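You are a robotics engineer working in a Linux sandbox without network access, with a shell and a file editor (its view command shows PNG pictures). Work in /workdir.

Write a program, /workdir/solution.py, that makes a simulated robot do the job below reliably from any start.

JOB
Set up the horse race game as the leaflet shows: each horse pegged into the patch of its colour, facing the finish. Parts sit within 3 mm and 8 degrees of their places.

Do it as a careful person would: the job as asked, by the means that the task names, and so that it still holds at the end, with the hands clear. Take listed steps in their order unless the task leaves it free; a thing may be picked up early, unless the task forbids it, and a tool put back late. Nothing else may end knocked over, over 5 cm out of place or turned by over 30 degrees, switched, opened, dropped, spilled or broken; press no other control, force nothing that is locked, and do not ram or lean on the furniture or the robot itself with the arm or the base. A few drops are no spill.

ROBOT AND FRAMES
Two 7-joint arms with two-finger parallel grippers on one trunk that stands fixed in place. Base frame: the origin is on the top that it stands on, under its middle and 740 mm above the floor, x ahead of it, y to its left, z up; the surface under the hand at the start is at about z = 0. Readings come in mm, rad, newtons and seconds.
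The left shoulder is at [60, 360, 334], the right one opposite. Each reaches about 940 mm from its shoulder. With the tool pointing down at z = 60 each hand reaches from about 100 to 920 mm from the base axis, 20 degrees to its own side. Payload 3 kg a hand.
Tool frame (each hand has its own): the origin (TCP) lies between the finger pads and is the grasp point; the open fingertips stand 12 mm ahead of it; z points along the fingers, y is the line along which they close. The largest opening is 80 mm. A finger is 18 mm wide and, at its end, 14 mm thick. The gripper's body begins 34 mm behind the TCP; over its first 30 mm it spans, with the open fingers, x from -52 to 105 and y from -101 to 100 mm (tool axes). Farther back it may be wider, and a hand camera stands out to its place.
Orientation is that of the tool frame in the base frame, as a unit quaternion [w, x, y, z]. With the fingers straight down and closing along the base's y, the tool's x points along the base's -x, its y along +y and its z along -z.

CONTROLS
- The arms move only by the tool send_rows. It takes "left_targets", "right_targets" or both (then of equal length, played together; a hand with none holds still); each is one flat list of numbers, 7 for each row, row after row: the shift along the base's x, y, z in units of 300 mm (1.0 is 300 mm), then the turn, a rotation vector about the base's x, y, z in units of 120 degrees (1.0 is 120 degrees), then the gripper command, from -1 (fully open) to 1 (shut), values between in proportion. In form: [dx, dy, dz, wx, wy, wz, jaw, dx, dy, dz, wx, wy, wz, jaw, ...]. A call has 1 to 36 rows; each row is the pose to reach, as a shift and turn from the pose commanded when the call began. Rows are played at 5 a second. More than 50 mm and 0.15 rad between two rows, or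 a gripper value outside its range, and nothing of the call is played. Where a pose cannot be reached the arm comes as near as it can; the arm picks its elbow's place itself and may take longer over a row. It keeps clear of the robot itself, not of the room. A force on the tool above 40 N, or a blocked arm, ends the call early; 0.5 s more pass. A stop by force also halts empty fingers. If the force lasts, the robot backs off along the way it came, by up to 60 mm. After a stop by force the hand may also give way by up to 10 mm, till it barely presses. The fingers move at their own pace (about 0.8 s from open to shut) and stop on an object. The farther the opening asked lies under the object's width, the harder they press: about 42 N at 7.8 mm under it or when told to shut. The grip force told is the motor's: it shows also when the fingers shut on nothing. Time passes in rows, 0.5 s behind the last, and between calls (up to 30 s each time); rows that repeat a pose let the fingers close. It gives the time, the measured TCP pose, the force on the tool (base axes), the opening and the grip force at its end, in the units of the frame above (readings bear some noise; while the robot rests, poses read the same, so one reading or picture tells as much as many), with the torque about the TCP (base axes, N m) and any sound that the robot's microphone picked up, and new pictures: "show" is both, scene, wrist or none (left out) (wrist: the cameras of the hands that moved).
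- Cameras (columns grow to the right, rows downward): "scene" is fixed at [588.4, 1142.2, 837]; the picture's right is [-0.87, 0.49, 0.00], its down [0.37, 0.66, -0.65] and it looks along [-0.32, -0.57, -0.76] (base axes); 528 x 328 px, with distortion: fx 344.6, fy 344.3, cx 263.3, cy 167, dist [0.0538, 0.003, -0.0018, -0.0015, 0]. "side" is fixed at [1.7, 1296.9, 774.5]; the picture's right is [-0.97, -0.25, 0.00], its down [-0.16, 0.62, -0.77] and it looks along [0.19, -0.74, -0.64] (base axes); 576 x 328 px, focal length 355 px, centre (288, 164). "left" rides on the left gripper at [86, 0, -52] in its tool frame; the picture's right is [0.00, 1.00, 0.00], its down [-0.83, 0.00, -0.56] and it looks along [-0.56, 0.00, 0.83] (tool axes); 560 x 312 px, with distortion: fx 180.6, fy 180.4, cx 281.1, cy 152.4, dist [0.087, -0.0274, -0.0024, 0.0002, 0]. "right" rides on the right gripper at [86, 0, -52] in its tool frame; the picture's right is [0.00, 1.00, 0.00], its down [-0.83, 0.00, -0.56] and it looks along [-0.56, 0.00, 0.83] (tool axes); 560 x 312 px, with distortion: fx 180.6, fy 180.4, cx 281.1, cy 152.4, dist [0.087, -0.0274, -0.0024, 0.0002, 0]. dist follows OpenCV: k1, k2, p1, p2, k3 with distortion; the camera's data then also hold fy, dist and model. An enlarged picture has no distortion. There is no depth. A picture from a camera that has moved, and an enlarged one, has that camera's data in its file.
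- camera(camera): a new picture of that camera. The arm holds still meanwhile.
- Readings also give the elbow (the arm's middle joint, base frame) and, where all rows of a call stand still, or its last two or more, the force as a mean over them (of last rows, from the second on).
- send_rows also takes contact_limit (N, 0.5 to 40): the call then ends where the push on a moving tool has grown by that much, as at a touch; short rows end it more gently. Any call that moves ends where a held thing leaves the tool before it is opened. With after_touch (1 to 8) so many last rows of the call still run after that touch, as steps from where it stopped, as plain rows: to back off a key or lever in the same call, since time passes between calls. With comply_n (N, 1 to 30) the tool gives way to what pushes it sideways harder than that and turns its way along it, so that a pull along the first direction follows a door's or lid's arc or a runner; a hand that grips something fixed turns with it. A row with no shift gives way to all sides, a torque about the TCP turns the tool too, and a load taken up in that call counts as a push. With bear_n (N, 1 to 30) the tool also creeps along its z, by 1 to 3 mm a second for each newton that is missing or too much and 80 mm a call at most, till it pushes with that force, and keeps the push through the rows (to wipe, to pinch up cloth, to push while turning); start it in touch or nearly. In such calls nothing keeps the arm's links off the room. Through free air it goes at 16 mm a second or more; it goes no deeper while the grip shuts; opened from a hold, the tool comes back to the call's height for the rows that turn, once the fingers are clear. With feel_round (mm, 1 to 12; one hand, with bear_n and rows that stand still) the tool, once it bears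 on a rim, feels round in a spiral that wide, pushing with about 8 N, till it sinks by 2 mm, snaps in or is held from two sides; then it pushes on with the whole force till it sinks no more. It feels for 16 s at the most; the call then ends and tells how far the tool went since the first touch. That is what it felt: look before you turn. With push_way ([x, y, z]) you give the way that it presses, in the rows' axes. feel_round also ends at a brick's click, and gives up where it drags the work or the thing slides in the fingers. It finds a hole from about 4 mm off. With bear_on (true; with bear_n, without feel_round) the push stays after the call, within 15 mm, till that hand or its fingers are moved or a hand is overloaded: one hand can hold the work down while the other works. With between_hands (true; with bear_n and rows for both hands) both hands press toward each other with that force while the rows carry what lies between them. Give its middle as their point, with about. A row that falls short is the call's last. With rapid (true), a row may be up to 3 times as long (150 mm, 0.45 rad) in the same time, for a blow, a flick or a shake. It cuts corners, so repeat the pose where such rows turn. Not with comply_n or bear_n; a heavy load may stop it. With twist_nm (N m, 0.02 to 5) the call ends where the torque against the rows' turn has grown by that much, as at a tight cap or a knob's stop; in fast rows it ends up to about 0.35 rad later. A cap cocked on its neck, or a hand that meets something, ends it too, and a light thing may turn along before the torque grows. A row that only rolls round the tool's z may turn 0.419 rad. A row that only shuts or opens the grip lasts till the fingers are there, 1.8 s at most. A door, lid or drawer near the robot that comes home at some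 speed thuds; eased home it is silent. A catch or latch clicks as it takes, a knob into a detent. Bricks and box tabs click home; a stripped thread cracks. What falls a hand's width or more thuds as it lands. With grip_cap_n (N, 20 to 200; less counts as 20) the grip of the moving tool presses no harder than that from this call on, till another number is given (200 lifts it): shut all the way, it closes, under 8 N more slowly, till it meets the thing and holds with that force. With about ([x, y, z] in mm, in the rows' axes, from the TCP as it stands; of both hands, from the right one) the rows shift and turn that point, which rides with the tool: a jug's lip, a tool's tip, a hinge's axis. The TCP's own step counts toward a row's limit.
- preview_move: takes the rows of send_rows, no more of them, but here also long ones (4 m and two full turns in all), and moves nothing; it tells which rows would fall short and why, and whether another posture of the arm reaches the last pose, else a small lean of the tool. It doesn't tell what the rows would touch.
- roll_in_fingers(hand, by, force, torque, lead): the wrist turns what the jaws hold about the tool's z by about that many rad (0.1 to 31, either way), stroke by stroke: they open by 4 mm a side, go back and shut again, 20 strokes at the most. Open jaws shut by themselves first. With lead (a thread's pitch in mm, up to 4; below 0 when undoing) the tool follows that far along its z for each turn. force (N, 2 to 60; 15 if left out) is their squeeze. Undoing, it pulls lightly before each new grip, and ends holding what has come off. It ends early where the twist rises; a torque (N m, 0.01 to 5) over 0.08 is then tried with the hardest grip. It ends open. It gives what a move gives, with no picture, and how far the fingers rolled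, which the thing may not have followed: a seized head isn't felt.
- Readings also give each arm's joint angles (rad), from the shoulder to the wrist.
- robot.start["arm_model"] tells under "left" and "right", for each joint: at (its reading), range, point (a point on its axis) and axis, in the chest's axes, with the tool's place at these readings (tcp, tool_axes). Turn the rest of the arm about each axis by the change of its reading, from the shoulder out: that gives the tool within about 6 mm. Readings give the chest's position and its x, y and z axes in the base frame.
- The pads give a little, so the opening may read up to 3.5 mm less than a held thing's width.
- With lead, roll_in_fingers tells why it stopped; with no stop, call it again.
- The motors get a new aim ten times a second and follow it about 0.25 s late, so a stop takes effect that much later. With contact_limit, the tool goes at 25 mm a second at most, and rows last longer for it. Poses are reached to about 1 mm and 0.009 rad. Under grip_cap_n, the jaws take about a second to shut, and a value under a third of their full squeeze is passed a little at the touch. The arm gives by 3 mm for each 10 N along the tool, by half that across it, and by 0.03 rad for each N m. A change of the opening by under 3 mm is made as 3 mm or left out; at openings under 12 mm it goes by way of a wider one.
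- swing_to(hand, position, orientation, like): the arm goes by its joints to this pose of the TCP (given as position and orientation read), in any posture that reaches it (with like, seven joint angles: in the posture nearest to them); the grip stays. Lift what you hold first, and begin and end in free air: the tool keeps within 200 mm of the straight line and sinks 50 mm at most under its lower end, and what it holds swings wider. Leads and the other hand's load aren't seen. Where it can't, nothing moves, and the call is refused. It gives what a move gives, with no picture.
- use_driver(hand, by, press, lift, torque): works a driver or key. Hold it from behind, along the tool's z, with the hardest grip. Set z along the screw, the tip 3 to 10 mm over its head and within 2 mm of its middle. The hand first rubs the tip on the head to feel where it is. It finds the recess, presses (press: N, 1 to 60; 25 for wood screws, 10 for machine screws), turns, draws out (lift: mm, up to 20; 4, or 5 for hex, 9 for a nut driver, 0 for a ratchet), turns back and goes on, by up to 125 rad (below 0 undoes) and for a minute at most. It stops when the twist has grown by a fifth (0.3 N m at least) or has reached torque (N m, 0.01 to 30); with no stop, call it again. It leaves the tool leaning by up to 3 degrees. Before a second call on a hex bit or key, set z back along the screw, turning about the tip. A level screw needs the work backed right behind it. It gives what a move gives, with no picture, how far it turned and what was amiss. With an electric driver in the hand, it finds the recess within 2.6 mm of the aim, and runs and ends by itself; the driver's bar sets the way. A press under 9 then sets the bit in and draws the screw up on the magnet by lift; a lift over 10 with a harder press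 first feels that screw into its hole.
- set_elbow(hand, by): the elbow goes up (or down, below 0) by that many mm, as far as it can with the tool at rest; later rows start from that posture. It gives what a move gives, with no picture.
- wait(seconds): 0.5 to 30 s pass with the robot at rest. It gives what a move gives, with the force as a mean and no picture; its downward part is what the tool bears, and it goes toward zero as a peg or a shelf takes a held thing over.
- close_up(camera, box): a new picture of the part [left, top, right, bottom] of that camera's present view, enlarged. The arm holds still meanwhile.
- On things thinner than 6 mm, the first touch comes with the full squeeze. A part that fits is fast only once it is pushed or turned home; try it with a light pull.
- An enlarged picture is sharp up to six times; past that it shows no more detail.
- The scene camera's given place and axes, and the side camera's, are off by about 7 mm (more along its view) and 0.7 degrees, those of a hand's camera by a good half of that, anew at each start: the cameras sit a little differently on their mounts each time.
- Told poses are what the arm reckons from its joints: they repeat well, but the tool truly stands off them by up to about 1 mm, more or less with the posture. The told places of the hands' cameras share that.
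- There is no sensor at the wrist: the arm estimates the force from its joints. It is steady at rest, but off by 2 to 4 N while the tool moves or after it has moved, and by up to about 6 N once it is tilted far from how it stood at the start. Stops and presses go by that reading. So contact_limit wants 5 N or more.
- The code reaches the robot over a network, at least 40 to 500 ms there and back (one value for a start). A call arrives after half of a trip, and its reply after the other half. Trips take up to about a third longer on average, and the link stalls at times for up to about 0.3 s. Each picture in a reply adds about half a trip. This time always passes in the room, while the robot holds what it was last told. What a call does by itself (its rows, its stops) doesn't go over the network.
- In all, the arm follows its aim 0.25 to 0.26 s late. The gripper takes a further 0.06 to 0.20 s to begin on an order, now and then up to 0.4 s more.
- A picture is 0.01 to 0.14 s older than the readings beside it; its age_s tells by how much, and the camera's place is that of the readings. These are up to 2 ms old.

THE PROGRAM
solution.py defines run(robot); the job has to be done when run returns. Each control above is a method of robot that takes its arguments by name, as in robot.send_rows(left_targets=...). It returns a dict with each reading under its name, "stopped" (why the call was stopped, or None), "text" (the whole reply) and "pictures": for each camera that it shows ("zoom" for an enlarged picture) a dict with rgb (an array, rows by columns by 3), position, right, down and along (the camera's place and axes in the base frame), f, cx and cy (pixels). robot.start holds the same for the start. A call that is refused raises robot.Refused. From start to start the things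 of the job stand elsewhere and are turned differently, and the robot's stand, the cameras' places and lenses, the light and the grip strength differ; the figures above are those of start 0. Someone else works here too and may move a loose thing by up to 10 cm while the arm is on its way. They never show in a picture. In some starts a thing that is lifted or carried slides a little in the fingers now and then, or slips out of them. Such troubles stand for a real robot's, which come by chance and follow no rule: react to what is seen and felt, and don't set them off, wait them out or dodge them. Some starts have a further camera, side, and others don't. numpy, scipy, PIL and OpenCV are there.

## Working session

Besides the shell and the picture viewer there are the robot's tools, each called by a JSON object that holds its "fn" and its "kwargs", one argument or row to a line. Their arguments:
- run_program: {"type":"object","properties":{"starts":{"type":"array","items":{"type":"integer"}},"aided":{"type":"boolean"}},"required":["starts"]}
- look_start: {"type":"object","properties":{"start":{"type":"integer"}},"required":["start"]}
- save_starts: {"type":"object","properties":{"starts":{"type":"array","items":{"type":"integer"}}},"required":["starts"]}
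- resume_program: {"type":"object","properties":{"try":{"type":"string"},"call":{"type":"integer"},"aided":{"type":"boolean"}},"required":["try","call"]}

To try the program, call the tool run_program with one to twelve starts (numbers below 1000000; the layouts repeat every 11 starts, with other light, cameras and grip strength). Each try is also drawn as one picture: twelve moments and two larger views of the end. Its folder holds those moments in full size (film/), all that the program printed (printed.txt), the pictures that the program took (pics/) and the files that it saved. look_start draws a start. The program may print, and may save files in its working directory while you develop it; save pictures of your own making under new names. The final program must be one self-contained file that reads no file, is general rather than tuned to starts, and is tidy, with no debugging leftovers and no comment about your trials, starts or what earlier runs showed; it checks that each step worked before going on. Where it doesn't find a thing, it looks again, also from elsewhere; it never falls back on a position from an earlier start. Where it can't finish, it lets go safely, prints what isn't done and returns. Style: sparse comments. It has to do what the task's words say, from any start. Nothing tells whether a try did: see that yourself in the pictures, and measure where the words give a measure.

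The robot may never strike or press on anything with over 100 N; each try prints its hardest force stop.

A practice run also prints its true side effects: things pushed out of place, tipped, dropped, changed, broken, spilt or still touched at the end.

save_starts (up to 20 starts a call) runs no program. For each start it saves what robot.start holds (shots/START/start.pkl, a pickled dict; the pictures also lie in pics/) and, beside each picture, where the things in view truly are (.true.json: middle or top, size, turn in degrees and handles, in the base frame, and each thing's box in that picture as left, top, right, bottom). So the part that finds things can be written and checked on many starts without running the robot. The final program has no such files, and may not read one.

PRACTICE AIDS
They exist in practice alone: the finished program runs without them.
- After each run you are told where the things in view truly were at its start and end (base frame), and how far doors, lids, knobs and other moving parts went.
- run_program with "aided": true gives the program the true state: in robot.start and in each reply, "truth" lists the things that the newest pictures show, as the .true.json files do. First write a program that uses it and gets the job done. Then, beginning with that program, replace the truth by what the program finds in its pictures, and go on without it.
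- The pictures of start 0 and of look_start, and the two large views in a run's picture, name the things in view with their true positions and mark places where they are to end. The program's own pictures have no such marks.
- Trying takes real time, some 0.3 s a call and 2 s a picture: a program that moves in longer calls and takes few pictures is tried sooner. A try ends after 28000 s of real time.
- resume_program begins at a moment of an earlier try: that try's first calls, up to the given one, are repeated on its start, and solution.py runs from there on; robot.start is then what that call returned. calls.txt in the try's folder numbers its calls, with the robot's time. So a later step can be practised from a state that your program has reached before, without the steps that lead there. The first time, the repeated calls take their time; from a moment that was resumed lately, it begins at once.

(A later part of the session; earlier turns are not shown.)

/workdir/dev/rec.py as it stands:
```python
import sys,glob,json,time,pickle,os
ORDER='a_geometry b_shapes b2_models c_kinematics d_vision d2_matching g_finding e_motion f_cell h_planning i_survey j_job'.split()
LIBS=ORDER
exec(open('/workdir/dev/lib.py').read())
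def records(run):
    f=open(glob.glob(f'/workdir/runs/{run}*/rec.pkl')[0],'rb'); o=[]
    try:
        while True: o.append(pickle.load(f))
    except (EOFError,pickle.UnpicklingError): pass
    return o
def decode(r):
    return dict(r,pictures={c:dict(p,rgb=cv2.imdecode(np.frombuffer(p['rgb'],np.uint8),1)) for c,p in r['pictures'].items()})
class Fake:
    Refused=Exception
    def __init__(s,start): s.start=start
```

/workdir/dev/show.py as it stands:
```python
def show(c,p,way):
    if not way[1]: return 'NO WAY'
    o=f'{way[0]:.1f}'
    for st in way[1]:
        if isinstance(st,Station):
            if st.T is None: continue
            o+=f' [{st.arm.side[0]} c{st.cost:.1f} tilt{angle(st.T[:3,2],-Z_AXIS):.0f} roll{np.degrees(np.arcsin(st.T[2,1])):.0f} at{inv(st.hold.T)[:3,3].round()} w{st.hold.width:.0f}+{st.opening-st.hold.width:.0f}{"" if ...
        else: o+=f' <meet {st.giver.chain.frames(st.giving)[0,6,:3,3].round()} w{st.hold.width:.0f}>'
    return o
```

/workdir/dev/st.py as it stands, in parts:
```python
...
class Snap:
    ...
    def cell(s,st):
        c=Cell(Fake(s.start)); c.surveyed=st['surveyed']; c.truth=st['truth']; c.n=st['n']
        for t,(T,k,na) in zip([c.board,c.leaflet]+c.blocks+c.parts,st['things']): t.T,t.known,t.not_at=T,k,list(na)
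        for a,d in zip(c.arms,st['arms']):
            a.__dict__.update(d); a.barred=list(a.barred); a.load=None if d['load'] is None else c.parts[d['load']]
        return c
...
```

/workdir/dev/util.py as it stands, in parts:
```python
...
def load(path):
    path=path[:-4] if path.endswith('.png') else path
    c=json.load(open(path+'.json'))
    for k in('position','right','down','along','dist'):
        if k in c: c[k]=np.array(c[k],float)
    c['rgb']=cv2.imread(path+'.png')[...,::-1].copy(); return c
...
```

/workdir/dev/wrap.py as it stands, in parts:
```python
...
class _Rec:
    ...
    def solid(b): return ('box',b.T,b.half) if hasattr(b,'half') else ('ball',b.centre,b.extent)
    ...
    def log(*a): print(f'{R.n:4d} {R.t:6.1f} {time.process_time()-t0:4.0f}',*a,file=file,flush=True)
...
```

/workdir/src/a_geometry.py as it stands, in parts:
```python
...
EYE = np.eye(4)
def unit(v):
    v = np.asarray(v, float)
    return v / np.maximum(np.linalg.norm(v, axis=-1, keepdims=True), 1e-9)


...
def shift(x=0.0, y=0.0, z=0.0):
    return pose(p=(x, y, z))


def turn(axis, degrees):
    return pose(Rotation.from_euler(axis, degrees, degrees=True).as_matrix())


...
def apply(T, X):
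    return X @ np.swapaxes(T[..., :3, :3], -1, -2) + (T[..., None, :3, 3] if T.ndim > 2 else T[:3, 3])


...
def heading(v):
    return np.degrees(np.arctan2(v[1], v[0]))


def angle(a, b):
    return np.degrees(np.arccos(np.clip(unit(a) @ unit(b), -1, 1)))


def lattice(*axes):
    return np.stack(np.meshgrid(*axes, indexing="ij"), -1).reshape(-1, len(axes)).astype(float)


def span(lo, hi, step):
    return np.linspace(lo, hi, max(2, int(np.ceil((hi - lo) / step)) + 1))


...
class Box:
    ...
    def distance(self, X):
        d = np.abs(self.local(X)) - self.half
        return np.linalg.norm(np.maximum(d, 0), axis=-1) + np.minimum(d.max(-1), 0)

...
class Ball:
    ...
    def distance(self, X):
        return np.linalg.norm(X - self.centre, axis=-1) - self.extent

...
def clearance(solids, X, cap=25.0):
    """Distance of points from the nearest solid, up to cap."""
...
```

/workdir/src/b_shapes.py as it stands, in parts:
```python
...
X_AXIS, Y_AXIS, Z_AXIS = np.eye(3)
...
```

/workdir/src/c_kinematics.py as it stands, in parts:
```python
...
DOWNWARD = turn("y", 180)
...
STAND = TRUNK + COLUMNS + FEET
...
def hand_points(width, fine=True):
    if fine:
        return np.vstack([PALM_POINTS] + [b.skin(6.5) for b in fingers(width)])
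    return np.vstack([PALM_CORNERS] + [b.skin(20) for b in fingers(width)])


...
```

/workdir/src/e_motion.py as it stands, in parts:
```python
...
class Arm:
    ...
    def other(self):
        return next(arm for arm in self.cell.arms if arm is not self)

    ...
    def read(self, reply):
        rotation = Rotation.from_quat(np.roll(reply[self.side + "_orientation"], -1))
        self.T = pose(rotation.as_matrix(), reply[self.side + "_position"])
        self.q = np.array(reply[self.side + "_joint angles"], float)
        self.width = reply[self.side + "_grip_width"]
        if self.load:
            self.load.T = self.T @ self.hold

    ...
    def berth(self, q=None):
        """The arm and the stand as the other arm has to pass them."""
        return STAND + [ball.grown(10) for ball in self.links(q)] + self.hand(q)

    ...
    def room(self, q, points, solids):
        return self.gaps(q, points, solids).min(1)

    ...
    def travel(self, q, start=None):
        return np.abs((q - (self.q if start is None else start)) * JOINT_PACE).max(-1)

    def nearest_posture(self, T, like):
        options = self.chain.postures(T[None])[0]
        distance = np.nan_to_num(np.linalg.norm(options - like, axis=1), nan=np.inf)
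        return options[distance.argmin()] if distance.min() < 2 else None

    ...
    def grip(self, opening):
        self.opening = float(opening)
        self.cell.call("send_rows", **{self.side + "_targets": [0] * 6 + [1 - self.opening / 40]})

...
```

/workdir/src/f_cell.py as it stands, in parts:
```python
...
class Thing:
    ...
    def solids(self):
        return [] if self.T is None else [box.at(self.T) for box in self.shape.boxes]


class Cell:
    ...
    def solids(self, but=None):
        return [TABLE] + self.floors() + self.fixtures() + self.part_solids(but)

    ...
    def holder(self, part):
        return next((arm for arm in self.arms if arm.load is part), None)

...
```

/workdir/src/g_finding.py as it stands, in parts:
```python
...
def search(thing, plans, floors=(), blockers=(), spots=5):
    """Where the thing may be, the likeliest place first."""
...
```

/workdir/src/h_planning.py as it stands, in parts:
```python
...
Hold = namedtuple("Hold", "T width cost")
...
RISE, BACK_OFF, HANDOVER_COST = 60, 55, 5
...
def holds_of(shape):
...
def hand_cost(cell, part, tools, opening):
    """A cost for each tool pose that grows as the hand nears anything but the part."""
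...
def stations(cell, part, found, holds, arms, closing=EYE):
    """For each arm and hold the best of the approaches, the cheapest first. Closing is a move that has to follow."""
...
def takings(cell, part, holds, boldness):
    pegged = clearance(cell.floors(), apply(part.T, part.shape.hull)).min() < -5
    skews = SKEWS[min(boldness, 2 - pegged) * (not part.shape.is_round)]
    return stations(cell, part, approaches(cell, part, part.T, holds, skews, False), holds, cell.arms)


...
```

```bash
cd /workdir; cat dev/lib.py; cat dev/p5.py; cat dev/both.sh; cat dev/world.py | head -60
```

```text
import sys,glob,json,time,pickle,os
sys.path.insert(0,'/workdir/dev')
from util import load,gridimg,gam
for _f in LIBS if 'LIBS' in globals() else ('a_geometry','b_shapes','b2_models','c_kinematics','d_vision'):
    exec(compile(open(f'/workdir/src/{_f}.py').read(),_f,'exec'))
np.set_printoptions(precision=2,suppress=True,linewidth=200)
K=np.array([1,1,1,57.3,57.3,57.3])
def getview(path,mount=EYE,width=80):
    c=load(path); v=View(c,1,mount); v.raw=c['rgb']; v.blockers=[b.at(v.tool) for b in PALM[:3]+fingers(width)]; return v
def rectv(v,T,w,h,s):
    g=lattice((np.arange(int(h*s))+.5)/s-h/2,(np.arange(int(w*s))+.5)/s-w/2).reshape(int(h*s),int(w*s),2)
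    X=apply(T,np.stack([g[...,1],0*g[...,0],-g[...,0]],-1)); uv=v.project(X).astype(np.float32)
    return cv2.remap(v.raw,uv[...,0],uv[...,1],cv2.INTER_CUBIC)
def draw(v,items,z=2,blockers=(),im=None):
    im=cv2.resize(gam(v.raw,.75),None,fx=z,fy=z,interpolation=cv2.INTER_CUBIC) if im is None else im
    for shape,T in items:
        L=visible_lines(shape,T,v,blockers,3000)
        for u,s in zip(v.project(apply(T,L[0])),L[3]):
            cv2.circle(im,(int(((u[0]+.5)*z-.5)*16),int(((u[1]+.5)*z-.5)*16)),14 if z>1 else 8,(0,255,0) if s else (0,255,255),-1,cv2.LINE_AA,4)
    return im
def save(ims,cols,path='/workdir/dev/g.png'):
    H=max(i.shape[0] for i in ims); W=max(i.shape[1] for i in ims); o=[]
    for i in ims: c=np.zeros((H,W,3),np.uint8); c[:i.shape[0],:i.shape[1]]=i; o.append(c)
    while len(o)%cols: o.append(np.zeros_like(o[0]))
    cv2.imwrite(path,np.vstack([np.hstack(o[i:i+cols]) for i in range(0,len(o),cols)])[...,::-1])
exec(open('/workdir/dev/show.py').read())
MORE=('h_planning',)
exec(open('/workdir/dev/world.py').read())
t0=time.time(); print([len(holds_of(s)) for s in GRIP_SPOTS],time.time()-t0)
for s in [int(a) for a in sys.argv[1:]]:
    if s in(0,8,30): continue
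    c=world(s); left=list(c.parts); print('start',s,c.board.T[:2,3]); T0=time.time()
    for n,G in SLOTS:
        t0=time.time(); ways=[(plan(c,p,c.board.T@G),p) for p in sorted([p for p in left if p.name==n],key=lambda p:np.linalg.norm(p.centre-(c.board.T@G)[:3,3]))[:2]]
        w,p=min(ways,key=lambda x:x[0][0]); left.remove(p)
        if w[0]>9 or "w62" in show(c,p,w): print('  ',n,apply(p.T,p.shape.centre).round(),show(c,p,w),f'{time.time()-t0:.1f}s',flush=True)
        p.T=c.board.T@G
    print('   time',round(time.time()-T0))
#!/bin/sh
export OMP_NUM_THREADS=1 OPENBLAS_NUM_THREADS=1 OPENCV_FOR_THREADS_NUM=1
(python3 $1 0 1 2 3 4 5 6 > /tmp/a.txt 2>&1 & python3 $1 7 8 9 10 11 19 30 > /tmp/b.txt 2>&1; wait; cat /tmp/a.txt /tmp/b.txt) | sed 's/np.float[0-9]*//g; s/array//g'
exec(open('/workdir/dev/data.py').read())
def world(s):
    d=data(s); c=Cell(Fake(d['start'])); tr=truths(d); get=lambda n:[t for t in tr if n in t['name']]
    b=get('board')[0]; c.board.T=shift(*b['centre'][:2],22)@turn('z',b['yaw'])
    t=get('leaflet')[0]; c.leaflet.T=shift(*t['centre'][:2],0)@turn('z',t['yaw']+90)@shift(-96.5)
    for k,n in zip(c.blocks,('horse block','fence block')): t=get(n)[0]; k.T=shift(*t['centre'][:2],20)@turn('z',t['yaw'])
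    G=pickle.load(open('/workdir/dev/cache/G.pkl','rb'))[s]
    for p in c.parts:
        i=[i for i,g in enumerate(G) if p.name in g[0]][0]; T=G.pop(i)[2]; C=apply(T,p.shape.centre)
        T=min((shift(*C[:2])@turn('z',heading(T[:3,0]))@R for R in [shift(z=f-apply(turn('x',tl)@shift(*-p.shape.centre),p.shape.skin)[:,2].min())@turn('x',tl)@shift(*-p.shape.centre) for f in(0,10,22) for tl in list(p.shape.stances)+[-90,-87]]),key=lambda U:np.abs(U-T).sum())
        p.T=T; p.known=True
    c.board.known=True
    for a in c.arms: a.choose_rest(); a.q=a.rest; a.T=a.chain.frames(a.q)[0,6]
    c.surveyed=True
    return c
exec(open('/workdir/dev/show.py').read())
```

```bash
cd /workdir; grep -c "NO WAY" runs/024_start*/log.txt; for s in 101 102 103 104 105 109 110 111; do echo $s; grep "NO WAY" runs/024_start$s/log.txt | awk '{k=$5" "$6" "int($7/15)" "int($8/15); if(!(k in s)){s[k]=1; print}}' | cut -c1-90; done; cat > dev/n1.py <<'E'
exec(open('/workdir/dev/st.py').read())
import re
out=[]
for st in range(101,112):
    S=Snap(f'024_start{st}'); seen=[]
    for line in open(S.dir+'/log.txt'):
        if 'NO WAY' in line:
            n=int(line.split()[0]); C=np.array(re.search(r'\[(.*?)\]',line).group(1).split(),float)
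            if any(np.linalg.norm(C-o)<20 for o in seen): continue
            for e in [e for e in S.steps if e[0]=='advance' and e[1]['n']==n]:
                c=S.cell(e[1]); ps=[i for i,p in enumerate(c.parts) if p.known and np.linalg.norm(p.centre-C)<1]
                if ps: seen.append(C); out.append((st,n,e,ps[0])); p=c.parts[ps[0]]; print(st,n,p.name,C,p.T[:3,0].round(2).tolist(),p.T[:3,2].round(2).tolist(),c.holder(p) is not None); break
pickle.dump(out,open('dev/cache/noway.pkl','wb'))
E
python3 dev/n1.py
```

```text
runs/024_start101/log.txt:35
runs/024_start102/log.txt:141
runs/024_start103/log.txt:35
runs/024_start104/log.txt:48
runs/024_start105/log.txt:16
runs/024_start106/log.txt:0
runs/024_start107/log.txt:3
runs/024_start108/log.txt:0
runs/024_start109/log.txt:25
runs/024_start110/log.txt:66
runs/024_start111/log.txt:13
101
 634 1098.6  342  plan cup [494.1 210.9  11.7] NO WAY
 642 1114.2  358  plan cup [493.8 211.4   8.8] NO WAY
 658 1159.0  394  plan cup [494.2 211.6   8. ] NO WAY
 690 1241.1  451  plan cup [494.4 210.1  11.7] NO WAY
 698 1254.1  467  plan cup [493.9 211.6   8.4] NO WAY
 706 1274.8  483  plan cup [493.7 211.7   8.4] NO WAY
 825 1507.2  570  plan cup [491.3 208.9  11.7] NO WAY
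 835 1534.9  595  plan cup [491.4 209.4  11.7] NO WAY
 885 1674.0  708  plan cup [491.7 209.1  11.7] NO WAY
 895 1701.2  730  plan cup [491.6 209.2  11.7] NO WAY
 905 1728.4  753  plan cup [491.2 208.9  11.7] NO WAY
 925 1784.0  797  plan cup [491.8 209.1  11.7] NO WAY
 942 1817.7  816  plan cup [490.9 208.5  11.7] NO WAY
 962 1864.2  861  plan cup [491.5 209.1  11.7] NO WAY
 982 1919.2  905  plan cup [491.1 209.2  11.7] NO WAY
102
 405  692.6  169  plan post [444.6 -34.2  30. ] NO WAY
 424  742.1  216  plan post [488.5 -98.2   8. ] NO WAY
 434  780.7  236  plan post [443.8 -34.2  30. ] NO WAY
 434  780.7  251  plan post [488.7 -98.9   8. ] NO WAY
 444  818.6  271  plan post [443.7 -34.1  30. ] NO WAY
 454  854.9  306  plan post [488.4 -98.7   8. ] NO WAY
 454  854.9  323  plan post [443.6 -34.2  30. ] NO WAY
 464  891.5  343  plan post [444.1 -34.1  30. ] NO WAY
 464  891.5  357  plan post [489.  -98.6   8. ] NO WAY
 486  966.8  430  plan post [443.9 -33.7  30. ] NO WAY
 496 1002.4  451  plan post [444.2 -33.9  30. ] NO WAY
 508 1040.7  504  plan post [488.9 -98.4   8. ] NO WAY
 540 1150.2  614  plan post [444.  -33.8  30. ] NO WAY
 540 1150.2  635  plan post [488.8 -98.3   8. ] NO WAY
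 618 1410.5  947  plan post [444.4 -33.9  30. ] NO WAY
 618 1410.5  969  plan post [489.6 -98.2   8. ] NO WAY
 628 1446.1  996  plan post [444.3 -33.7  30. ] NO WAY
 628 1446.1 1017  plan post [489.1 -98.2   8. ] NO WAY
 693 1670.2 1299  plan post [489.2 -98.2   8. ] NO WAY
 711 1741.7 1390  plan post [489.3 -97.9   8. ] NO WAY
 711 1741.7 1407  plan post [444.5 -33.3  30. ] NO WAY
 765 1956.7 1700  plan post [444.7 -33.7  30. ] NO WAY
 765 1956.7 1716  plan post [489.5 -98.2   8. ] NO WAY
 867 2348.8 2487  plan post [489.4 -98.1   8. ] NO WAY
103
 370  651.3  193  plan fence [181.6 374.3  27. ] NO WAY
 380  679.6  220  plan fence [181.7 374.5  27. ] NO WAY
 398  738.5  265  plan fence [181.8 374.6  27. ] NO WAY
 406  766.2  288  plan fence [181.5 374.4  27. ] NO WAY
 580 1117.8  481  plan fence [182.1 373.8  27. ] NO WAY
 724 1499.3  780  plan fence [181.4 374.7  27. ] NO WAY
104
 349  737.7  165  plan orange horse [ 61.5 479.5   6.3] NO WAY
 484  982.7  263  plan fence [448.3 491.2  36.8] NO WAY
 484  982.7  274  plan fence [360.8 100.7  30. ] NO WAY
 484  982.7  288  plan fence [270.7 102.7  30. ] NO WAY
 484  982.7  317  plan fence [216.9  71.4  30. ] NO WAY
 536 1097.4  457  plan fence [448.5 491.3  37.2] NO WAY
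 536 1097.4  468  plan fence [360.6 101.1  30. ] NO WAY
 536 1097.4  480  plan fence [271.  101.1  30. ] NO WAY
 536 1097.4  510  plan fence [217.1  71.1  30. ] NO WAY
 608 1275.9  662  plan fence [462.1 487.6  33.1] NO WAY
 608 1275.9  687  plan fence [271.2 100.4  30. ] NO WAY
 608 1275.9  717  plan fence [217.3  70.4  30. ] NO WAY
105
 440  963.5  286  plan fence [162.  257.8  15.7] NO WAY
 586 1350.2  457  plan fence [479.2 220.6  20.1] NO WAY
 597 1390.5  495  plan fence [479.1 221.3  19. ] NO WAY
 607 1427.9  525  plan fence [479.3 221.2  19.1] NO WAY
 615 1467.3  558  plan fence [478.8 215.2  30.3] NO WAY
 633 1544.9  636  plan fence [479.2 215.   30.4] NO WAY
 651 1621.1  696  plan fence [478.8 215.7  27.8] NO WAY
 859 2058.3  875  plan fence [479.  208.9  31.1] NO WAY
 902 2150.6  950  plan fence [481.  219.5  20. ] NO WAY
 912 2195.3  986  plan fence [480.  220.   20.6] NO WAY
109
 884 1864.6  605  plan beam [485.5 -40.6  13. ] NO WAY
1007 2135.2  789  plan post [ 356.5 -224.5    8. ] NO WAY
110
 450  848.1  170  plan fence [113.5 223.2   5. ] NO WAY
 577 1189.7  340  plan fence [501.4 421.7   5. ] NO WAY
 644 1333.7  375  plan fence [501.3 422.3   5. ] NO WAY
 654 1352.8  388  plan fence [501.2 421.8   5. ] NO WAY
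 674 1394.2  414  plan fence [501.5 421.7   5. ] NO WAY
 684 1414.9  427  plan fence [501.6 421.7   5. ] NO WAY
 943 2041.9  597  plan beam [328.8 332.5  34.4] NO WAY
 953 2076.6  623  plan beam [328.9 332.7  34. ] NO WAY
1203 2596.8  763  plan fence [501.7 422.5   5. ] NO WAY
1215 2616.0  778  plan fence [502.  422.2   5. ] NO WAY
1223 2637.8  793  plan fence [501.9 422.3   5. ] NO WAY
1255 2700.8  836  plan fence [502.1 422.5   5. ] NO WAY
1283 2761.9  878  plan fence [501.8 422.4   5. ] NO WAY
1315 2823.6  931  plan post [150.  416.8   8. ] NO WAY
1323 2857.6  954  plan post [150.2 417.4   8. ] NO WAY
1355 2970.8 1044  plan post [150.1 417.4   8. ] NO WAY
1363 2999.0 1067  plan post [149.8 417.7   8. ] NO WAY
111
 617 1182.1  354  plan fence [516.1  99.7  14.4] NO WAY
 627 1220.1  384  plan fence [516.  100.2  14.2] NO WAY
 637 1256.2  407  plan fence [516.3 100.1  14.3] NO WAY
 647 1286.7  443  plan fence [515.8  99.5  15. ] NO WAY
 657 1323.7  475  plan fence [515.7  99.8  15.1] NO WAY
 677 1397.7  533  plan fence [515.3  99.9  15.8] NO WAY
 687 1427.8  568  plan fence [515.5  99.9  15.3] NO WAY
 697 1466.4  600  plan fence [515.6  99.5  15.2] NO WAY
 717 1536.0  657  plan fence [516.5  99.8  13.7] NO WAY
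101 634 cup [494.1 210.9  11.7] [0.97, 0.25, 0.0] [0.25, -0.97, 0.05] False
102 405 post [444.6 -34.2  30. ] [-0.82, -0.58, 0.0] [-0.58, 0.82, -0.03] False
102 424 post [488.5 -98.2   8. ] [-1.0, 0.04, -0.0] [0.04, 1.0, -0.03] False
103 370 fence [181.6 374.3  27. ] [-0.17, 0.99, -0.0] [0.99, 0.17, 0.0] False
104 349 orange horse [ 61.5 479.5   6.3] [-0.99, 0.14, -0.0] [0.14, 0.99, -0.05] False
104 484 fence [448.3 491.2  36.8] [0.07, 1.0, -0.03] [-0.57, 0.07, 0.82] False
104 484 fence [360.8 100.7  30. ] [0.0, -1.0, 0.0] [0.0, 0.0, 1.0] False
104 484 fence [270.7 102.7  30. ] [0.01, -1.0, 0.0] [0.0, 0.0, 1.0] False
104 484 fence [216.9  71.4  30. ] [0.57, -0.82, -0.0] [-0.0, -0.0, 1.0] False
105 440 fence [162.  257.8  15.7] [0.59, 0.78, 0.23] [-0.8, 0.6, 0.0] False
105 586 fence [479.2 220.6  20.1] [-0.04, -1.0, 0.0] [-0.0, -0.0, -1.0] False
107 289 purple horse [ 660.9 -861.7   82.3] [-0.99, 0.08, -0.08] [0.08, -0.01, -1.0] True
109 884 beam [485.5 -40.6  13. ] [0.08, 1.0, -0.0] [0.0, -0.0, 1.0] False
109 1007 post [ 356.5 -224.5    8. ] [-0.0, 1.0, -0.0] [1.0, 0.0, -0.03] False
110 450 fence [113.5 223.2   5. ] [0.61, 0.79, -0.0] [0.79, -0.61, -0.0] False
110 577 fence [501.4 421.7   5. ] [0.18, -0.98, -0.0] [-0.98, -0.18, -0.0] False
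110 943 beam [328.8 332.5  34.4] [1.0, -0.03, 0.01] [-0.02, -0.83, -0.56] False
110 1315 post [150.  416.8   8. ] [-0.99, 0.12, -0.0] [0.12, 0.99, -0.03] False
111 617 fence [516.1  99.7  14.4] [-0.01, -1.0, -0.08] [0.37, 0.07, -0.93] False
```

```bash
cd /workdir; python3 - <<'E'
from PIL import Image
import glob
fs=[f'runs/024_start{s}' for s in (101,102,104,105,110,111)]
for f in fs: print(sorted(glob.glob(f+'/*.png')), sorted(glob.glob(f+'/film/*'))[-3:])
E
cat runs/024_start107/log.txt | sed -n '/ 27[0-9] /,/ 330 /p' | cut -c1-200 | head -60
```

```text
['runs/024_start101/film.png'] ['runs/024_start101/film/09_1464s.png', 'runs/024_start101/film/10_1752s.png', 'runs/024_start101/film/11_2144s.png']
['runs/024_start102/film.png'] ['runs/024_start102/film/09_2095s.png', 'runs/024_start102/film/10_2781s.png', 'runs/024_start102/film/11_3291s.png']
['runs/024_start104/film.png'] ['runs/024_start104/film/09_1861s.png', 'runs/024_start104/film/10_2297s.png', 'runs/024_start104/film/11_2794s.png']
['runs/024_start105/film.png'] ['runs/024_start105/film/09_1741s.png', 'runs/024_start105/film/10_2142s.png', 'runs/024_start105/film/11_2549s.png']
['runs/024_start110/film.png'] ['runs/024_start110/film/09_3024s.png', 'runs/024_start110/film/10_3356s.png', 'runs/024_start110/film/11_3797s.png']
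['runs/024_start111/film.png'] ['runs/024_start111/film/09_1504s.png', 'runs/024_start111/film/10_1871s.png', 'runs/024_start111/film/11_2211s.png']
 275  451.0  117 tour [array([ 455.8, -925.8,  380.9])]
 280  454.4  117 tour [array([ 267.6, -798.2,  380.2])]
 280  454.4  118     seat purple horse False False 0.00 0.00 0.00 0.00 | true [71.6 -0.8  1.1] yaw -91.0 tilt 0
 280  454.4  119    search purple horse [(0.38, 649, -859, 25), (0.36, 647, -858, 25), (0.33, 647, -858, 25), (0.26, 630, -856, 25)]
 280  454.4  129    tumbled purple horse [(0.92, 659, -859, 19, 175), (0.92, 659, -859, 19, 175), (0.91, 658, -859, 19, 179), (0.9, 659, -859, 19, 177)]
 280  454.4  129 stock; missing [] True
 280  454.4  129  found purple horse [ 659.2 -858.8   19.4] tilt 175 0 | true [ 0.8 -1.2  3.6] yaw -4.0 tilt 175
 280  454.4  133  plan purple horse [ 659.2 -858.8   19.4] 25.2 [r c7.9 tilt35 roll-0 at[14. -0. 17.] w10+14] <meet [ 480. -427.  184.] w10> <meet [ 383. -400.  196.] w10> [r c2.1 tilt30 roll0 at[10. 
 280  454.4  133   pick
 285  478.1  133     fit inspect horse 0.56 [ 1.5 -2.3  0.1 -0.   0.  -0.1] yaw 175.5 tilt 175.3 | true [-0.6  1.1  3.5] yaw -4.0 tilt 175
 287  482.4  133    closed True 10.0 10
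 289  483.6  133     gauge 0.69 0.78 0.78 0.51 0.78 0.77 0.78 0.77 n8 0.78 SLID [ 2.9  0.1 -2.6] [-0.2 -0.6  0.1] tilt 175.5 | true [ 0.1  0.7 -0.3] yaw -5.0 tilt 175
 289  483.6  137  plan purple horse [ 660.9 -861.7   82.3] NO WAY
 289  483.6  140  plan purple horse [ 660.9 -861.7   82.3] NO WAY
 289  483.6  142  plan purple horse [ 660.9 -861.7   82.3] NO WAY
 289  483.6  142 SET ASIDE
 289  483.6  145 HALT in set_aside there is no room to lay down the purple horse
 289  483.6  145 SET ASIDE
 289  483.6  147 HALT in set_aside there is no room to lay down the purple horse
 289  483.6  147 SET ASIDE
 289  483.6  149 HALT in set_aside there is no room to lay down the purple horse
 292  505.1  149 HUNT purple horse
 296  510.8  150 tour [array([ 376.1, -670.1,  381.1])]
 299  513.6  150 tour [array([ 397.1, -919.5,  379.7])]
 299  513.6  150     seat purple horse False False 0.00 0.00 0.00 0.00 | true [71.6 -0.8  1.1] yaw -91.0 tilt 0
 299  513.6  151    search purple horse [(0.38, 649, -860, 25), (0.37, 650, -859, 25), (0.33, 648, -856, 25), (0.31, 648, -855, 25)]
 299  513.6  162    tumbled purple horse [(0.94, 658, -860, 23, 175), (0.94, 658, -860, 23, 176), (0.94, 658, -860, 23, 175), (0.94, 658, -860, 23, 176)]
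 299  513.6  162 stock; missing [] True
 299  513.6  162  found purple horse [ 658.2 -859.7   22.8] tilt 175 1 | true [ 2.8 -0.3  0.2] yaw -4.0 tilt 175
 299  513.6  165  plan purple horse [ 658.2 -859.7   22.8] 12.9 [r c2.6 tilt50 roll-0 at[-16.   0.  17.] w10+14] <meet [ 300. -419.  201.] w10> [l c1.3 tilt30 roll0 at[ 8. -0. 28.] w10+7]
 299  513.6  165   pick
 304  535.6  165     fit inspect horse 0.65 [ 3.5  0.7 -0.7 -0.  -0.  -0.3] yaw -4.6 tilt 175.2 | true [-0.6 -1.   0.8] yaw -4.0 tilt 175
 304  535.6  165     fit inspect horse 0.64 [ 4.   0.6 -0.4  0.  -0.  -0. ] yaw 175.5 tilt 177.0 | true [-0.1 -1.1  0.9] yaw -4.0 tilt 175
 306  540.2  165    closed True 10.0 10
 308  541.4  166     gauge 0.73 0.76 0.36 0.76 0.76 0.76 0.76 0.76 n8 0.76  [-1.4  0.   0.9] [ 0.1 -0.1 -0. ] tilt 175.6 | true [-0.1 -0.3  3.7] yaw -4.0 tilt 176
 308  541.4  168  plan purple horse [ 661.1 -858.7   79.3] 8.4 <meet [ 300. -419.  200.] w10> [l c1.3 tilt30 roll0 at[ 8. -0. 28.] w10+7]
 308  541.4  168   hand_over
 317  559.2  169     gauge 0.77 0.71 0.71 0.75 0.76 0.73 0.75 0.72 n8 0.77  [-1.1  0.1  0.8] [-0.1  0.1  0.1] tilt 78.9 | true [-0.3  0.7  0.5] yaw 89.0 tilt 79
 318  559.2  169     fit hand_over horse 0.71 [ 0.5 -0.4  0.3 -0.1 -0.3  0.3] yaw 89.1 tilt 79.0 | true [-0.8  1.1  0.2] yaw 89.0 tilt 79
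 320  563.6  169    closed True 10.0 10
 324  570.8  169     gauge 0.75 0.76 0.76 0.76 0.68 0.75 0.74 0.76 n8 0.76  [-0.6  0.3  0.6] [ 0.  -0.1  0.1] tilt 79.2 | true [-0.4  0.7 -0.2] yaw 88.0 tilt 79
 324  570.8  169  plan purple horse [ 301.4 -417.7  185.2] 1.4 [l c1.4 tilt30 roll0 at[ 8.  0. 29.] w11+7]
 324  570.8  169   place
 330  582.3  170     gauge 0.73 0.74 0.73 0.73 0.64 0.74 0.73 0.74 n8 0.74  [-0.2  0.3  0.6] [ 0.1 -0.1  0.1] tilt 0.0 | true [ 0.5 -0.3  0.3] yaw -92.0 tilt 1
 558  997.9  270     gauge 0.71 0.72 0.72 0.72 0.73 0.72 0.72 0.73 n8 0.73  [-1.2  0.4  1.4] [-0.3 -0.6  0. ] tilt 0.4 | true [-0.3 -0.   1.7] yaw 28.0 tilt 1
 558  997.9  270    INSERT True 0.2 [-0.1  0.1  0.2]
 561 1000.4  270     seat post True True 0.72 0.55 | true [ 0.  -0.7  0.8] yaw 28.0 tilt 0
 561 1000.4  270 ===  post [ 116. -122.    0.]
 561 1000.4  274  plan post [ 412.3 -798.5   58. ] 0.7 [r c0.2 tilt15 roll0 at[ 0.  0. 67.] w14+14] [r c0.2 tilt15 roll0 at[ 0.  0. 67.] w14+7]
 561 1000.4  274   pick
 565 1008.8  274     fit inspect post 0.64 [ 2.7  1.4 -0.8 -0.1 -0.1  0. ] yaw 0.0 tilt 0.1 | true [-0.  -0.8  0.8] yaw -90.0 tilt 0
 567 1013.3  274    closed True 14.1 14
 569 1014.5  274 DROP post pick [ 415.3 -797.3  117.2]
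 571 1016.8  274 HALT in pick the post slipped out
 571 1016.8  274 HUNT post
 576 1019.5  274 tour [array([ 244.9, -792.4,  381. ])]
 579 1022.5  275 tour [array([ 265.8, -526.1,  358. ])]
 579 1022.5  275     seat post False False 0.00 0.00 | true [243.9  -8.7   0.8] yaw 28.0 tilt 0
 579 1022.5  277    search post [(0.81, 415, -797, 58), (0.34, 429, -822, 28), (0.3, 431, -792, 28), (0.3, 431, -793, 28), (0.29, 431, -826, 28)]
 579 1022.5  295    tumbled post [(0.31, 433, -830, 51, 45), (0.3, 439, -842, 39, 44), (0.28, 442, -847, 34, 44), (0.27, 442, -848, 33, 44)]
```

View /workdir/start0/pics/000_scene.png

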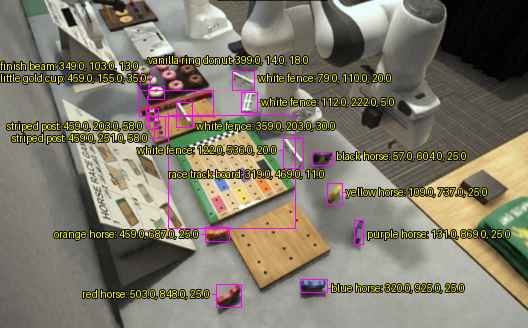

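```bash
cd /workdir; cat >> src/h_planning.py <<'E'


def slides(cell, part):
    """Level shifts by which the part can be drawn over what it lies on, the shortest first."""
    X, floors, found = apply(part.T, part.shape.hull), cell.floors(), []
    limits = [(solid, min(solid.distance(X).min() - 3, 1)) for solid in cell.solids(part)[1:] + STAND]
    rolls = part.shape.is_round and abs(part.T[2, 2]) < .7
    for way in (turn("z", bearing)[:3, 0] for bearing in range(0, 360, 4)):
        if not rolls or abs(way @ unit(part.T[:3, 2] * [1, 1, 0])) > .9:
            steps = np.arange(0, 400, 8)[:, None] * way
            centres = (part.centre + steps) * [1, 1, 0] + Z_AXIS
            free = np.all([clearance([solid], X + steps[:, None], 2).min(1) > least for solid, least in limits], 0)
            free &= ((clearance(floors, centres) < 0) | (clearance(floors, centres[0]) > 0)) & (centres[:, 0] > centres[0, 0].clip(0, 60) - 1)
            found += list(steps[np.logical_and.accumulate(free)][3:])
    return sorted(found, key=np.linalg.norm)


def presses(cell, part):
    """The ways to set the shut fingertips on top of the part, the cheapest first."""
    X, length = apply(part.T, part.shape.skin), part.shape.hi - part.shape.lo
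    along, tools, costs = part.T[:3, length.argmax()] * length.max(), [], []
    for share in (0, -.2, .2, -.4, .4):
        near = X[np.linalg.norm((X - part.centre - share * along)[:, :2], axis=1) < 11]
        for yaw, tilt in lattice(np.arange(0, 360, 15), np.arange(-60, 61, 15)) if len(near) else ():
            top = near[near[:, 2] > near[:, 2].max() - 1].mean(0)
            tools.append(shift(*top) @ turn("z", yaw) @ DOWNWARD @ turn("y", tilt) @ shift(9 * np.sign(tilt), 0, -12))
            costs.append(3 * abs(share) + abs(tilt) / 30)
    tools = np.array(tools)
    found = [row for row in zip(costs + hand_cost(cell, part, tools, 0), itertools.count(), tools, 0 * tools[:, 0, 0]) if row[0] < np.inf]
    return stations(cell, part, found, [Hold(EYE, 0, 0)] * len(tools), cell.arms)


def can_draw(cell, part, press, step):
    """Whether the arm stays clear while it draws the part by this shift."""
    arm, q = press.arm, press.q
    tools = np.array([shift(*share * step) @ press.T for share in span(0, 1, 15 / np.linalg.norm(step))])
    if hand_cost(cell, part, tools, 0).max() == np.inf:
        return False
    track = [q := arm.nearest_posture(T, q) for T in [*tools, shift(z=RISE) @ tools[-1]] if q is not None]
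    return q is not None and arm.travel(np.array(track[1:]), np.array(track[:-1])).max() < .6 and min(
        arm.room(np.array(track), np.zeros((0, 3)), cell.solids(part)).min(),
        arm.room(np.array(track), hand_points(0, fine=False), arm.other.berth(arm.other.rest)).min()) > 3


def dragging(cell, part):
    """Where to press on a part that can't be gripped, and how to draw it to where it can; None if there is no way."""
    options, home, tried, best = presses(cell, part), part.T, [], (np.inf, None)
    for step in slides(cell, part) if options else ():
        price = np.linalg.norm(step) / 30
        if price < best[0] and len(tried) < 60 and all(np.linalg.norm(step - other) > 20 + price * 2 for other in tried):
            tried.append(step)
            part.T = shift(*step) @ home
            grips = takings(cell, part, holds_of(part.shape), 0)
            part.T = home
            price += min((grip.cost + grip.hold.cost for grip in grips), default=np.inf)
            press = next((press for press in options[:80] if price + press.cost < best[0] and can_draw(cell, part, press, step)), None)
            if press:
                best = price + press.cost, press._replace(closing=shift(*step))
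    return best[1]
E
cat > dev/n2.py <<'E'
exec(open('/workdir/dev/st.py').read())
cases=pickle.load(open('dev/cache/noway.pkl','rb'))
for k,(st,n,e,i) in enumerate(cases):
    if len(sys.argv)>1 and k%2!=int(sys.argv[1]): continue
    S=Snap(f'024_start{st}'); c=S.cell(e[1]); p=c.parts[i]
    if c.holder(p): continue
    t0=time.time(); tk=takings(c,p,holds_of(p.shape),2); t1=time.time()
    if tk: print(st,n,p.name,p.centre,'takings',len(tk),round(tk[0].cost,1),round(t1-t0)); continue
    pr=presses(c,p); t2=time.time(); sl=slides(c,p); t3=time.time(); d=dragging(c,p)
    print(st,n,p.name,p.centre,'presses',len(pr),'slides',len(sl),d and (d.arm.side,round(d.cost,1),round(angle(d.T[:3,2],-Z_AXIS)),d.T[:3,3]-p.centre,d.closing[:3,3]),np.array([t1-t0,t2-t1,t3-t2,time.time()-t3]),flush=True)
E
export OMP_NUM_THREADS=1 OPENBLAS_NUM_THREADS=1; (python3 dev/n2.py 0 > /tmp/a.txt 2>&1 & python3 dev/n2.py 1 > /tmp/b.txt 2>&1; wait; cat /tmp/a.txt /tmp/b.txt) | sed 's/np.float[0-9]*//g; s/array//g'
```

```text
101 634 cup [494.1 210.9  11.7] presses 74 slides 482 None [ 0.1  1.1  0.7 19.2]
102 424 post [488.5 -98.2   8. ] presses 92 slides 291 ('right', (0.6), 0, ([-0.1, -0.9, 18.8]), ([  3.4, -95.9,   0. ])) [0.1 0.6 0.8 2.5]
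104 349 orange horse [ 61.5 479.5   6.3] presses 0 slides 534 None [0.4 1.2 3.8 1.2]
104 484 fence [360.8 100.7  30. ] takings 212 0.4 3
104 484 fence [216.9  71.4  30. ] takings 378 0.1 20
105 586 fence [479.2 220.6  20.1] presses 166 slides 225 ('left', (0.6), 15, ([ 5.3, -0.3, 23.8]), ([   3.6, -103.9,    0. ])) [1.7 1.1 4.7 7.9]
109 884 beam [485.5 -40.6  13. ] presses 92 slides 238 ('left', (0.9), 0, ([ 3.4, 53.6, 24.9]), ([  -4.7, -135.9,    0. ])) [ 6.2  1.1  5.5 10. ]
110 450 fence [113.5 223.2   5. ] presses 0 slides 0 None [0.7 0.5 5.  0.6]
110 943 beam [328.8 332.5  34.4] presses 359 slides 44 None [8.6 1.6 6.4 9.6]
111 617 fence [516.1  99.7  14.4] presses 132 slides 556 None [0.1 0.9 4.8 5.9]
102 405 post [444.6 -34.2  30. ] presses 602 slides 168 ('right', (1.2), 15, ([-16.3,  14.9,  20.2]), ([  9. , -22.3,   0. ])) [0.4 1.4 0.9 5.2]
103 370 fence [181.6 374.3  27. ] presses 5 slides 450 ('right', (3.7), 30, ([  6.4, -46.9,  19.9]), ([ 44. , -76.2,   0. ])) [ 4.1  2.2  4.7 13.2]
104 484 fence [448.3 491.2  36.8] presses 336 slides 340 ('left', (1.4), 15, ([-12.6, -26.7,  31.5]), ([ -7.5, -71.6,   0. ])) [ 1.9  0.9  4.6 16.7]
104 484 fence [270.7 102.7  30. ] takings 337 0.1 3
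105 440 fence [162.  257.8  15.7] presses 63 slides 513 ('right', (2.1), 30, ([ 1.9,  6.2, 20.7]), ([ -3.1, -87.9,   0. ])) [ 2.4  2.5  4.6 13.9]
109 1007 post [ 356.5 -224.5    8. ] presses 23 slides 114 ('left', (1.8), 30, ([-0.9,  1.8, 21.7]), ([80.,  0.,  0.])) [0.  0.6 0.8 1.9]
110 577 fence [501.4 421.7   5. ] presses 15 slides 783 ('left', (1.0), 0, ([-5.4, 22.9, 15.9]), ([ -8.9, 255.8,   0. ])) [0.4 1.  4.6 9. ]
110 1315 post [150.  416.8   8. ] presses 0 slides 441 None [0.1 1.8 0.9 1.8]
```

```bash
cd /workdir; cat > dev/n3.py <<'E'
exec(open('/workdir/dev/st.py').read())
cases=pickle.load(open('dev/cache/noway.pkl','rb'))
for k,(st,n,e,i) in enumerate(cases):
    if (st,n) not in((110,450),(101,634),(104,349),(110,1315),(111,617),(110,943)): continue
    S=Snap(f'024_start{st}'); c=S.cell(e[1]); p=c.parts[i]
    print('==',st,n,p.name,p.centre,[len(a.barred) for a in c.arms],c.board.T[:3,3],[ (b.T[:2,3],round(heading(b.T[:3,0]))) for b in c.blocks],c.leaflet.T[:3,3])
    print([(o.name,o.known,o.centre) for o in c.parts if o is not p and o.T is not None and np.linalg.norm(o.centre-p.centre)<150])
    print([(t['name'],t['centre'],t['yaw'],t.get('tilt')) for t in c.truth if np.linalg.norm(t['centre']-p.centre)<60])
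    X=apply(p.T,p.shape.hull); print([(j,round(s.distance(X).min(),1)) for j,s in enumerate(c.solids(p)+STAND) if s.distance(X).min()<20])
E
python3 dev/n3.py | sed 's/np.float[0-9]*//g; s/array//g'; sed -n '/^ 43[0-9] /,/^ 46[0-9] /p' runs/024_start110/log.txt | cut -c1-220
```

```text
== 101 634 cup [494.1 210.9  11.7] [0, 0] [337.7 180.6  22.9] [(([324. , 479.7]), -90), (([ 324.7, -104.1]), 84)] [510.4 138.1   0.7]
[('blue horse', True, ([392.4, 247.9,  37.6])), ('red horse', True, ([429.1, 311.5,  37.6])), ('fence', True, ([459.5, 155.3,  32.9])), ('fence', True, ([460.8, 283.3,  32.9]))]
[('little gold cup', [494.0, 210.0, 11.0], -167.0, 87)]
[(0, (-0.1)), (1, (6.4)), (9, (-0.8)), (10, (-0.3)), (44, (19.4)), (45, (18.1)), (48, (18.7)), (51, (16.8))]
== 104 349 orange horse [ 61.5 479.5   6.3] [0, 0] [343.4 382.2  21.4] [(([324.9, 679.4]), -90), (([325.8, 102.1]), -90)] [518.  407.8   0.7]
[]
[('orange horse', [60.0, 481.0, 6.0], 172.0, 93)]
[(0, (-0.1)), (66, (15.9)), (73, (0.4))]
== 110 450 fence [113.5 223.2   5. ] [0, 0] [320.  468.1  21.8] [(([326.4, 780.4]), -90), (([370.4, 202.4]), -90)] [521.1 481.    0.7]
[('fence', True, ([113.5, 223.2,   5. ])), ('fence', True, ([113.5, 223.2,   5. ]))]
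[('white fence', [112.0, 222.0, 5.0], 52.0, 90)]
[(0, (-0.0)), (36, (-0.0)), (37, (-0.0)), (38, (-0.0)), (39, (-0.0)), (40, (-0.0)), (41, (-0.0)), (42, (-0.0)), (43, (-0.0))]
== 110 943 beam [328.8 332.5  34.4] [0, 0] [319.6 468.9  21.8] [(([326.4, 780.4]), -90), (([370.4, 202.4]), -90)] [521.1 481.    0.7]
[('cup', True, ([332.5, 310.4,  36.8])), ('post', True, ([194. , 356.8,  59.8])), ('post', True, ([437.8, 349. ,  59.8]))]
[('little gold cup', [333.0, 311.0, 37.0], 58.0, 0), ('finish beam', [328.0, 333.0, 36.0], -92.0, 125)]
[(0, (19.3)), (1, (-2.5)), (52, (2.2)), (53, (1.2)), (54, (3.7)), (55, (-1.9)), (56, (2.1)), (57, (-2.5)), (58, (1.8))]
== 110 1315 post [150.  416.8   8. ] [0, 0] [319.7 469.   21.8] [(([326.4, 780.4]), -90), (([370.4, 202.4]), -90)] [521.1 481.    0.7]
[]
[('striped post', [148.0, 417.0, 8.0], -8.0, 92)]
[(0, (-0.0)), (68, (2.9)), (69, (9.5))]
== 111 617 fence [516.1  99.7  14.4] [0, 0] [361.6 276.7  22.8] [(([325.6, 580.3]), 90), (([316.5,  -7.8]), 88)] [523.4 267.5   0.6]
[('cup', True, ([548.2,  21.4,  24.9])), ('post', True, ([408.2,  36.8,  61. ]))]
[('white fence', [514.0, 100.0, 15.0], 89.0, 61)]
[(0, (-10.4)), (1, (9.2)), (9, (-0.6)), (10, (-1.4))]
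 435  824.8  158     fit inspect fence 0.72 [-0.1 -0.6  0.1  0.  -0.1  0.1] yaw -89.9 tilt 0.1 | true [-0.8  1.3 -0.1] yaw -90.0 tilt 0
 437  830.1  158    closed True 8.0 8
 439  831.5  158     gauge 0.59 0.59 0.57 0.58 0.62 0.62 0.63 0.59 n8 0.63  [ 0.5 -0.1 -0. ] [0.4 0.2 0. ] tilt 0.4 | true [-0.   0.8 -0. ] yaw -90.0 tilt 0
 439  831.5  158  plan fence [359.  201.2  90. ] 0.7 [l c0.7 tilt15 roll0 at[24. -0. 19.] w9+7]
 439  831.5  158   place
 443  837.0  159     gauge 0.74 0.76 0.76 0.76 0.76 0.68 0.76 0.76 n8 0.76  [ 0.1 -0.   0.4] [0.2 0.3 0.1] tilt 0.4 | true [0.5 1.4 0.4] yaw -92.0 tilt 1
 443  837.0  159     fit aim board 0.74 [ 0.2 -1.2 -0.7  0.2 -0.1  0.1] yaw -91.8 tilt 0.2 | true [-1.1  0.8  0.9] yaw -92.0 tilt 0
 445  840.9  159     gauge 0.70 0.71 0.72 0.71 0.71 0.64 0.72 0.71 n8 0.72  [0.1 0.  0.4] [0.2 0.3 0.1] tilt 0.5 | true [-0.1  1.3  0.6] yaw -92.0 tilt 0
 445  840.9  159     fit aim board 0.79 [-0.  -0.1 -0.6  0.2 -0.1 -0.1] yaw -91.8 tilt 0.2 | true [-1.   0.9  0.9] yaw -92.0 tilt 0
 446  844.2  159    rows l 7 [443.9 543.8  40.4] F [-2.4  0.8 -0.6] w 8.0  the force on the tool changed by as much as was a
 447  844.2  160     gauge 0.70 0.73 0.73 0.73 0.72 0.64 0.73 0.72 n8 0.73  [0.1 0.1 0.1] [0.2 0.3 0.1] tilt 0.3 | true [0.3 1.2 0.8] yaw -92.0 tilt 0
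 447  844.2  160    INSERT True -0.4 [ 0.7  0.2 -0.6]
 450  848.1  160     seat fence True True 0.75 0.45 0.75 0.61 | true [-0.2  0.9  0.2] yaw -92.0 tilt 0
 450  848.1  160 ===  fence [ 24. 122.   0.]
 450  848.1  170  plan fence [113.5 223.2   5. ] NO WAY
 450  848.1  179  plan fence [113.5 223.2   5. ] NO WAY
 450  848.1  187  plan fence [113.5 223.2   5. ] NO WAY
 450  848.1  187 HUNT fence
 455  879.3  188 tour [array([430.6, 125. , 361.1])]
 458  883.1  188 tour [array([399.3, 395.2, 360.5])]
 458  883.1  188     seat fence False False 0.00 0.00 0.00 0.00 | true [  3.8 128.8   0.2] yaw -92.0 tilt 0
 458  883.1  188     seat fence False False 0.00 0.00 0.00 0.00 | true [-79.4 -39.9 -11.8] yaw 86.0 tilt 0
 458  883.1  188     seat fence False False 0.18 0.16 0.07 0.07 | true [-75.3  88.  -11.8] yaw 86.0 tilt 0
 458  883.1  191    search fence [(0.97, 113, 222, 5), (0.97, 113, 222, 5), (0.78, 82, 110, 20), (0.63, 125, 213, 5), (0.55, 125, 214, 5)]
 458  883.1  191 stock; missing [] True
 458  883.1  191  found fence [113.3 222.5   5. ] tilt 90 0 | true [-1.3 -0.5  0. ] yaw 52.0 tilt 90
 458  883.1  197  plan fence [113.3 222.5   5. ] 19.8 [l c10.3 tilt16 roll-4 at[ 33. -13.  18.] w20+15] <meet [370. 398. 188.] w8> [r c1.1 tilt30 roll0 at[-26.   0.  23.] w8+7]
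 458  883.1  202  plan fence [113.3 222.5   5. ] 19.8 [l c10.3 tilt16 roll-4 at[ 33. -13.  18.] w20+15] <meet [370. 398. 188.] w8> [r c1.1 tilt30 roll0 at[-26.   0.  23.] w8+7]
 458  883.1  207  plan fence [113.3 222.5   5. ] 19.8 [l c10.3 tilt16 roll-4 at[ 33. -13.  18.] w20+15] <meet [370. 398. 188.] w8> [r c1.1 tilt30 roll0 at[-26.   0.  23.] w8+7]
 458  883.1  207   pick
 464  914.7  208     fit inspect fence 0.71 [-1.5 -0.4 -0.2  0.  -0.  -0.1] yaw 52.3 tilt 90.0 | true [ 0.2 -0.1  0.2] yaw 52.0 tilt 90
```

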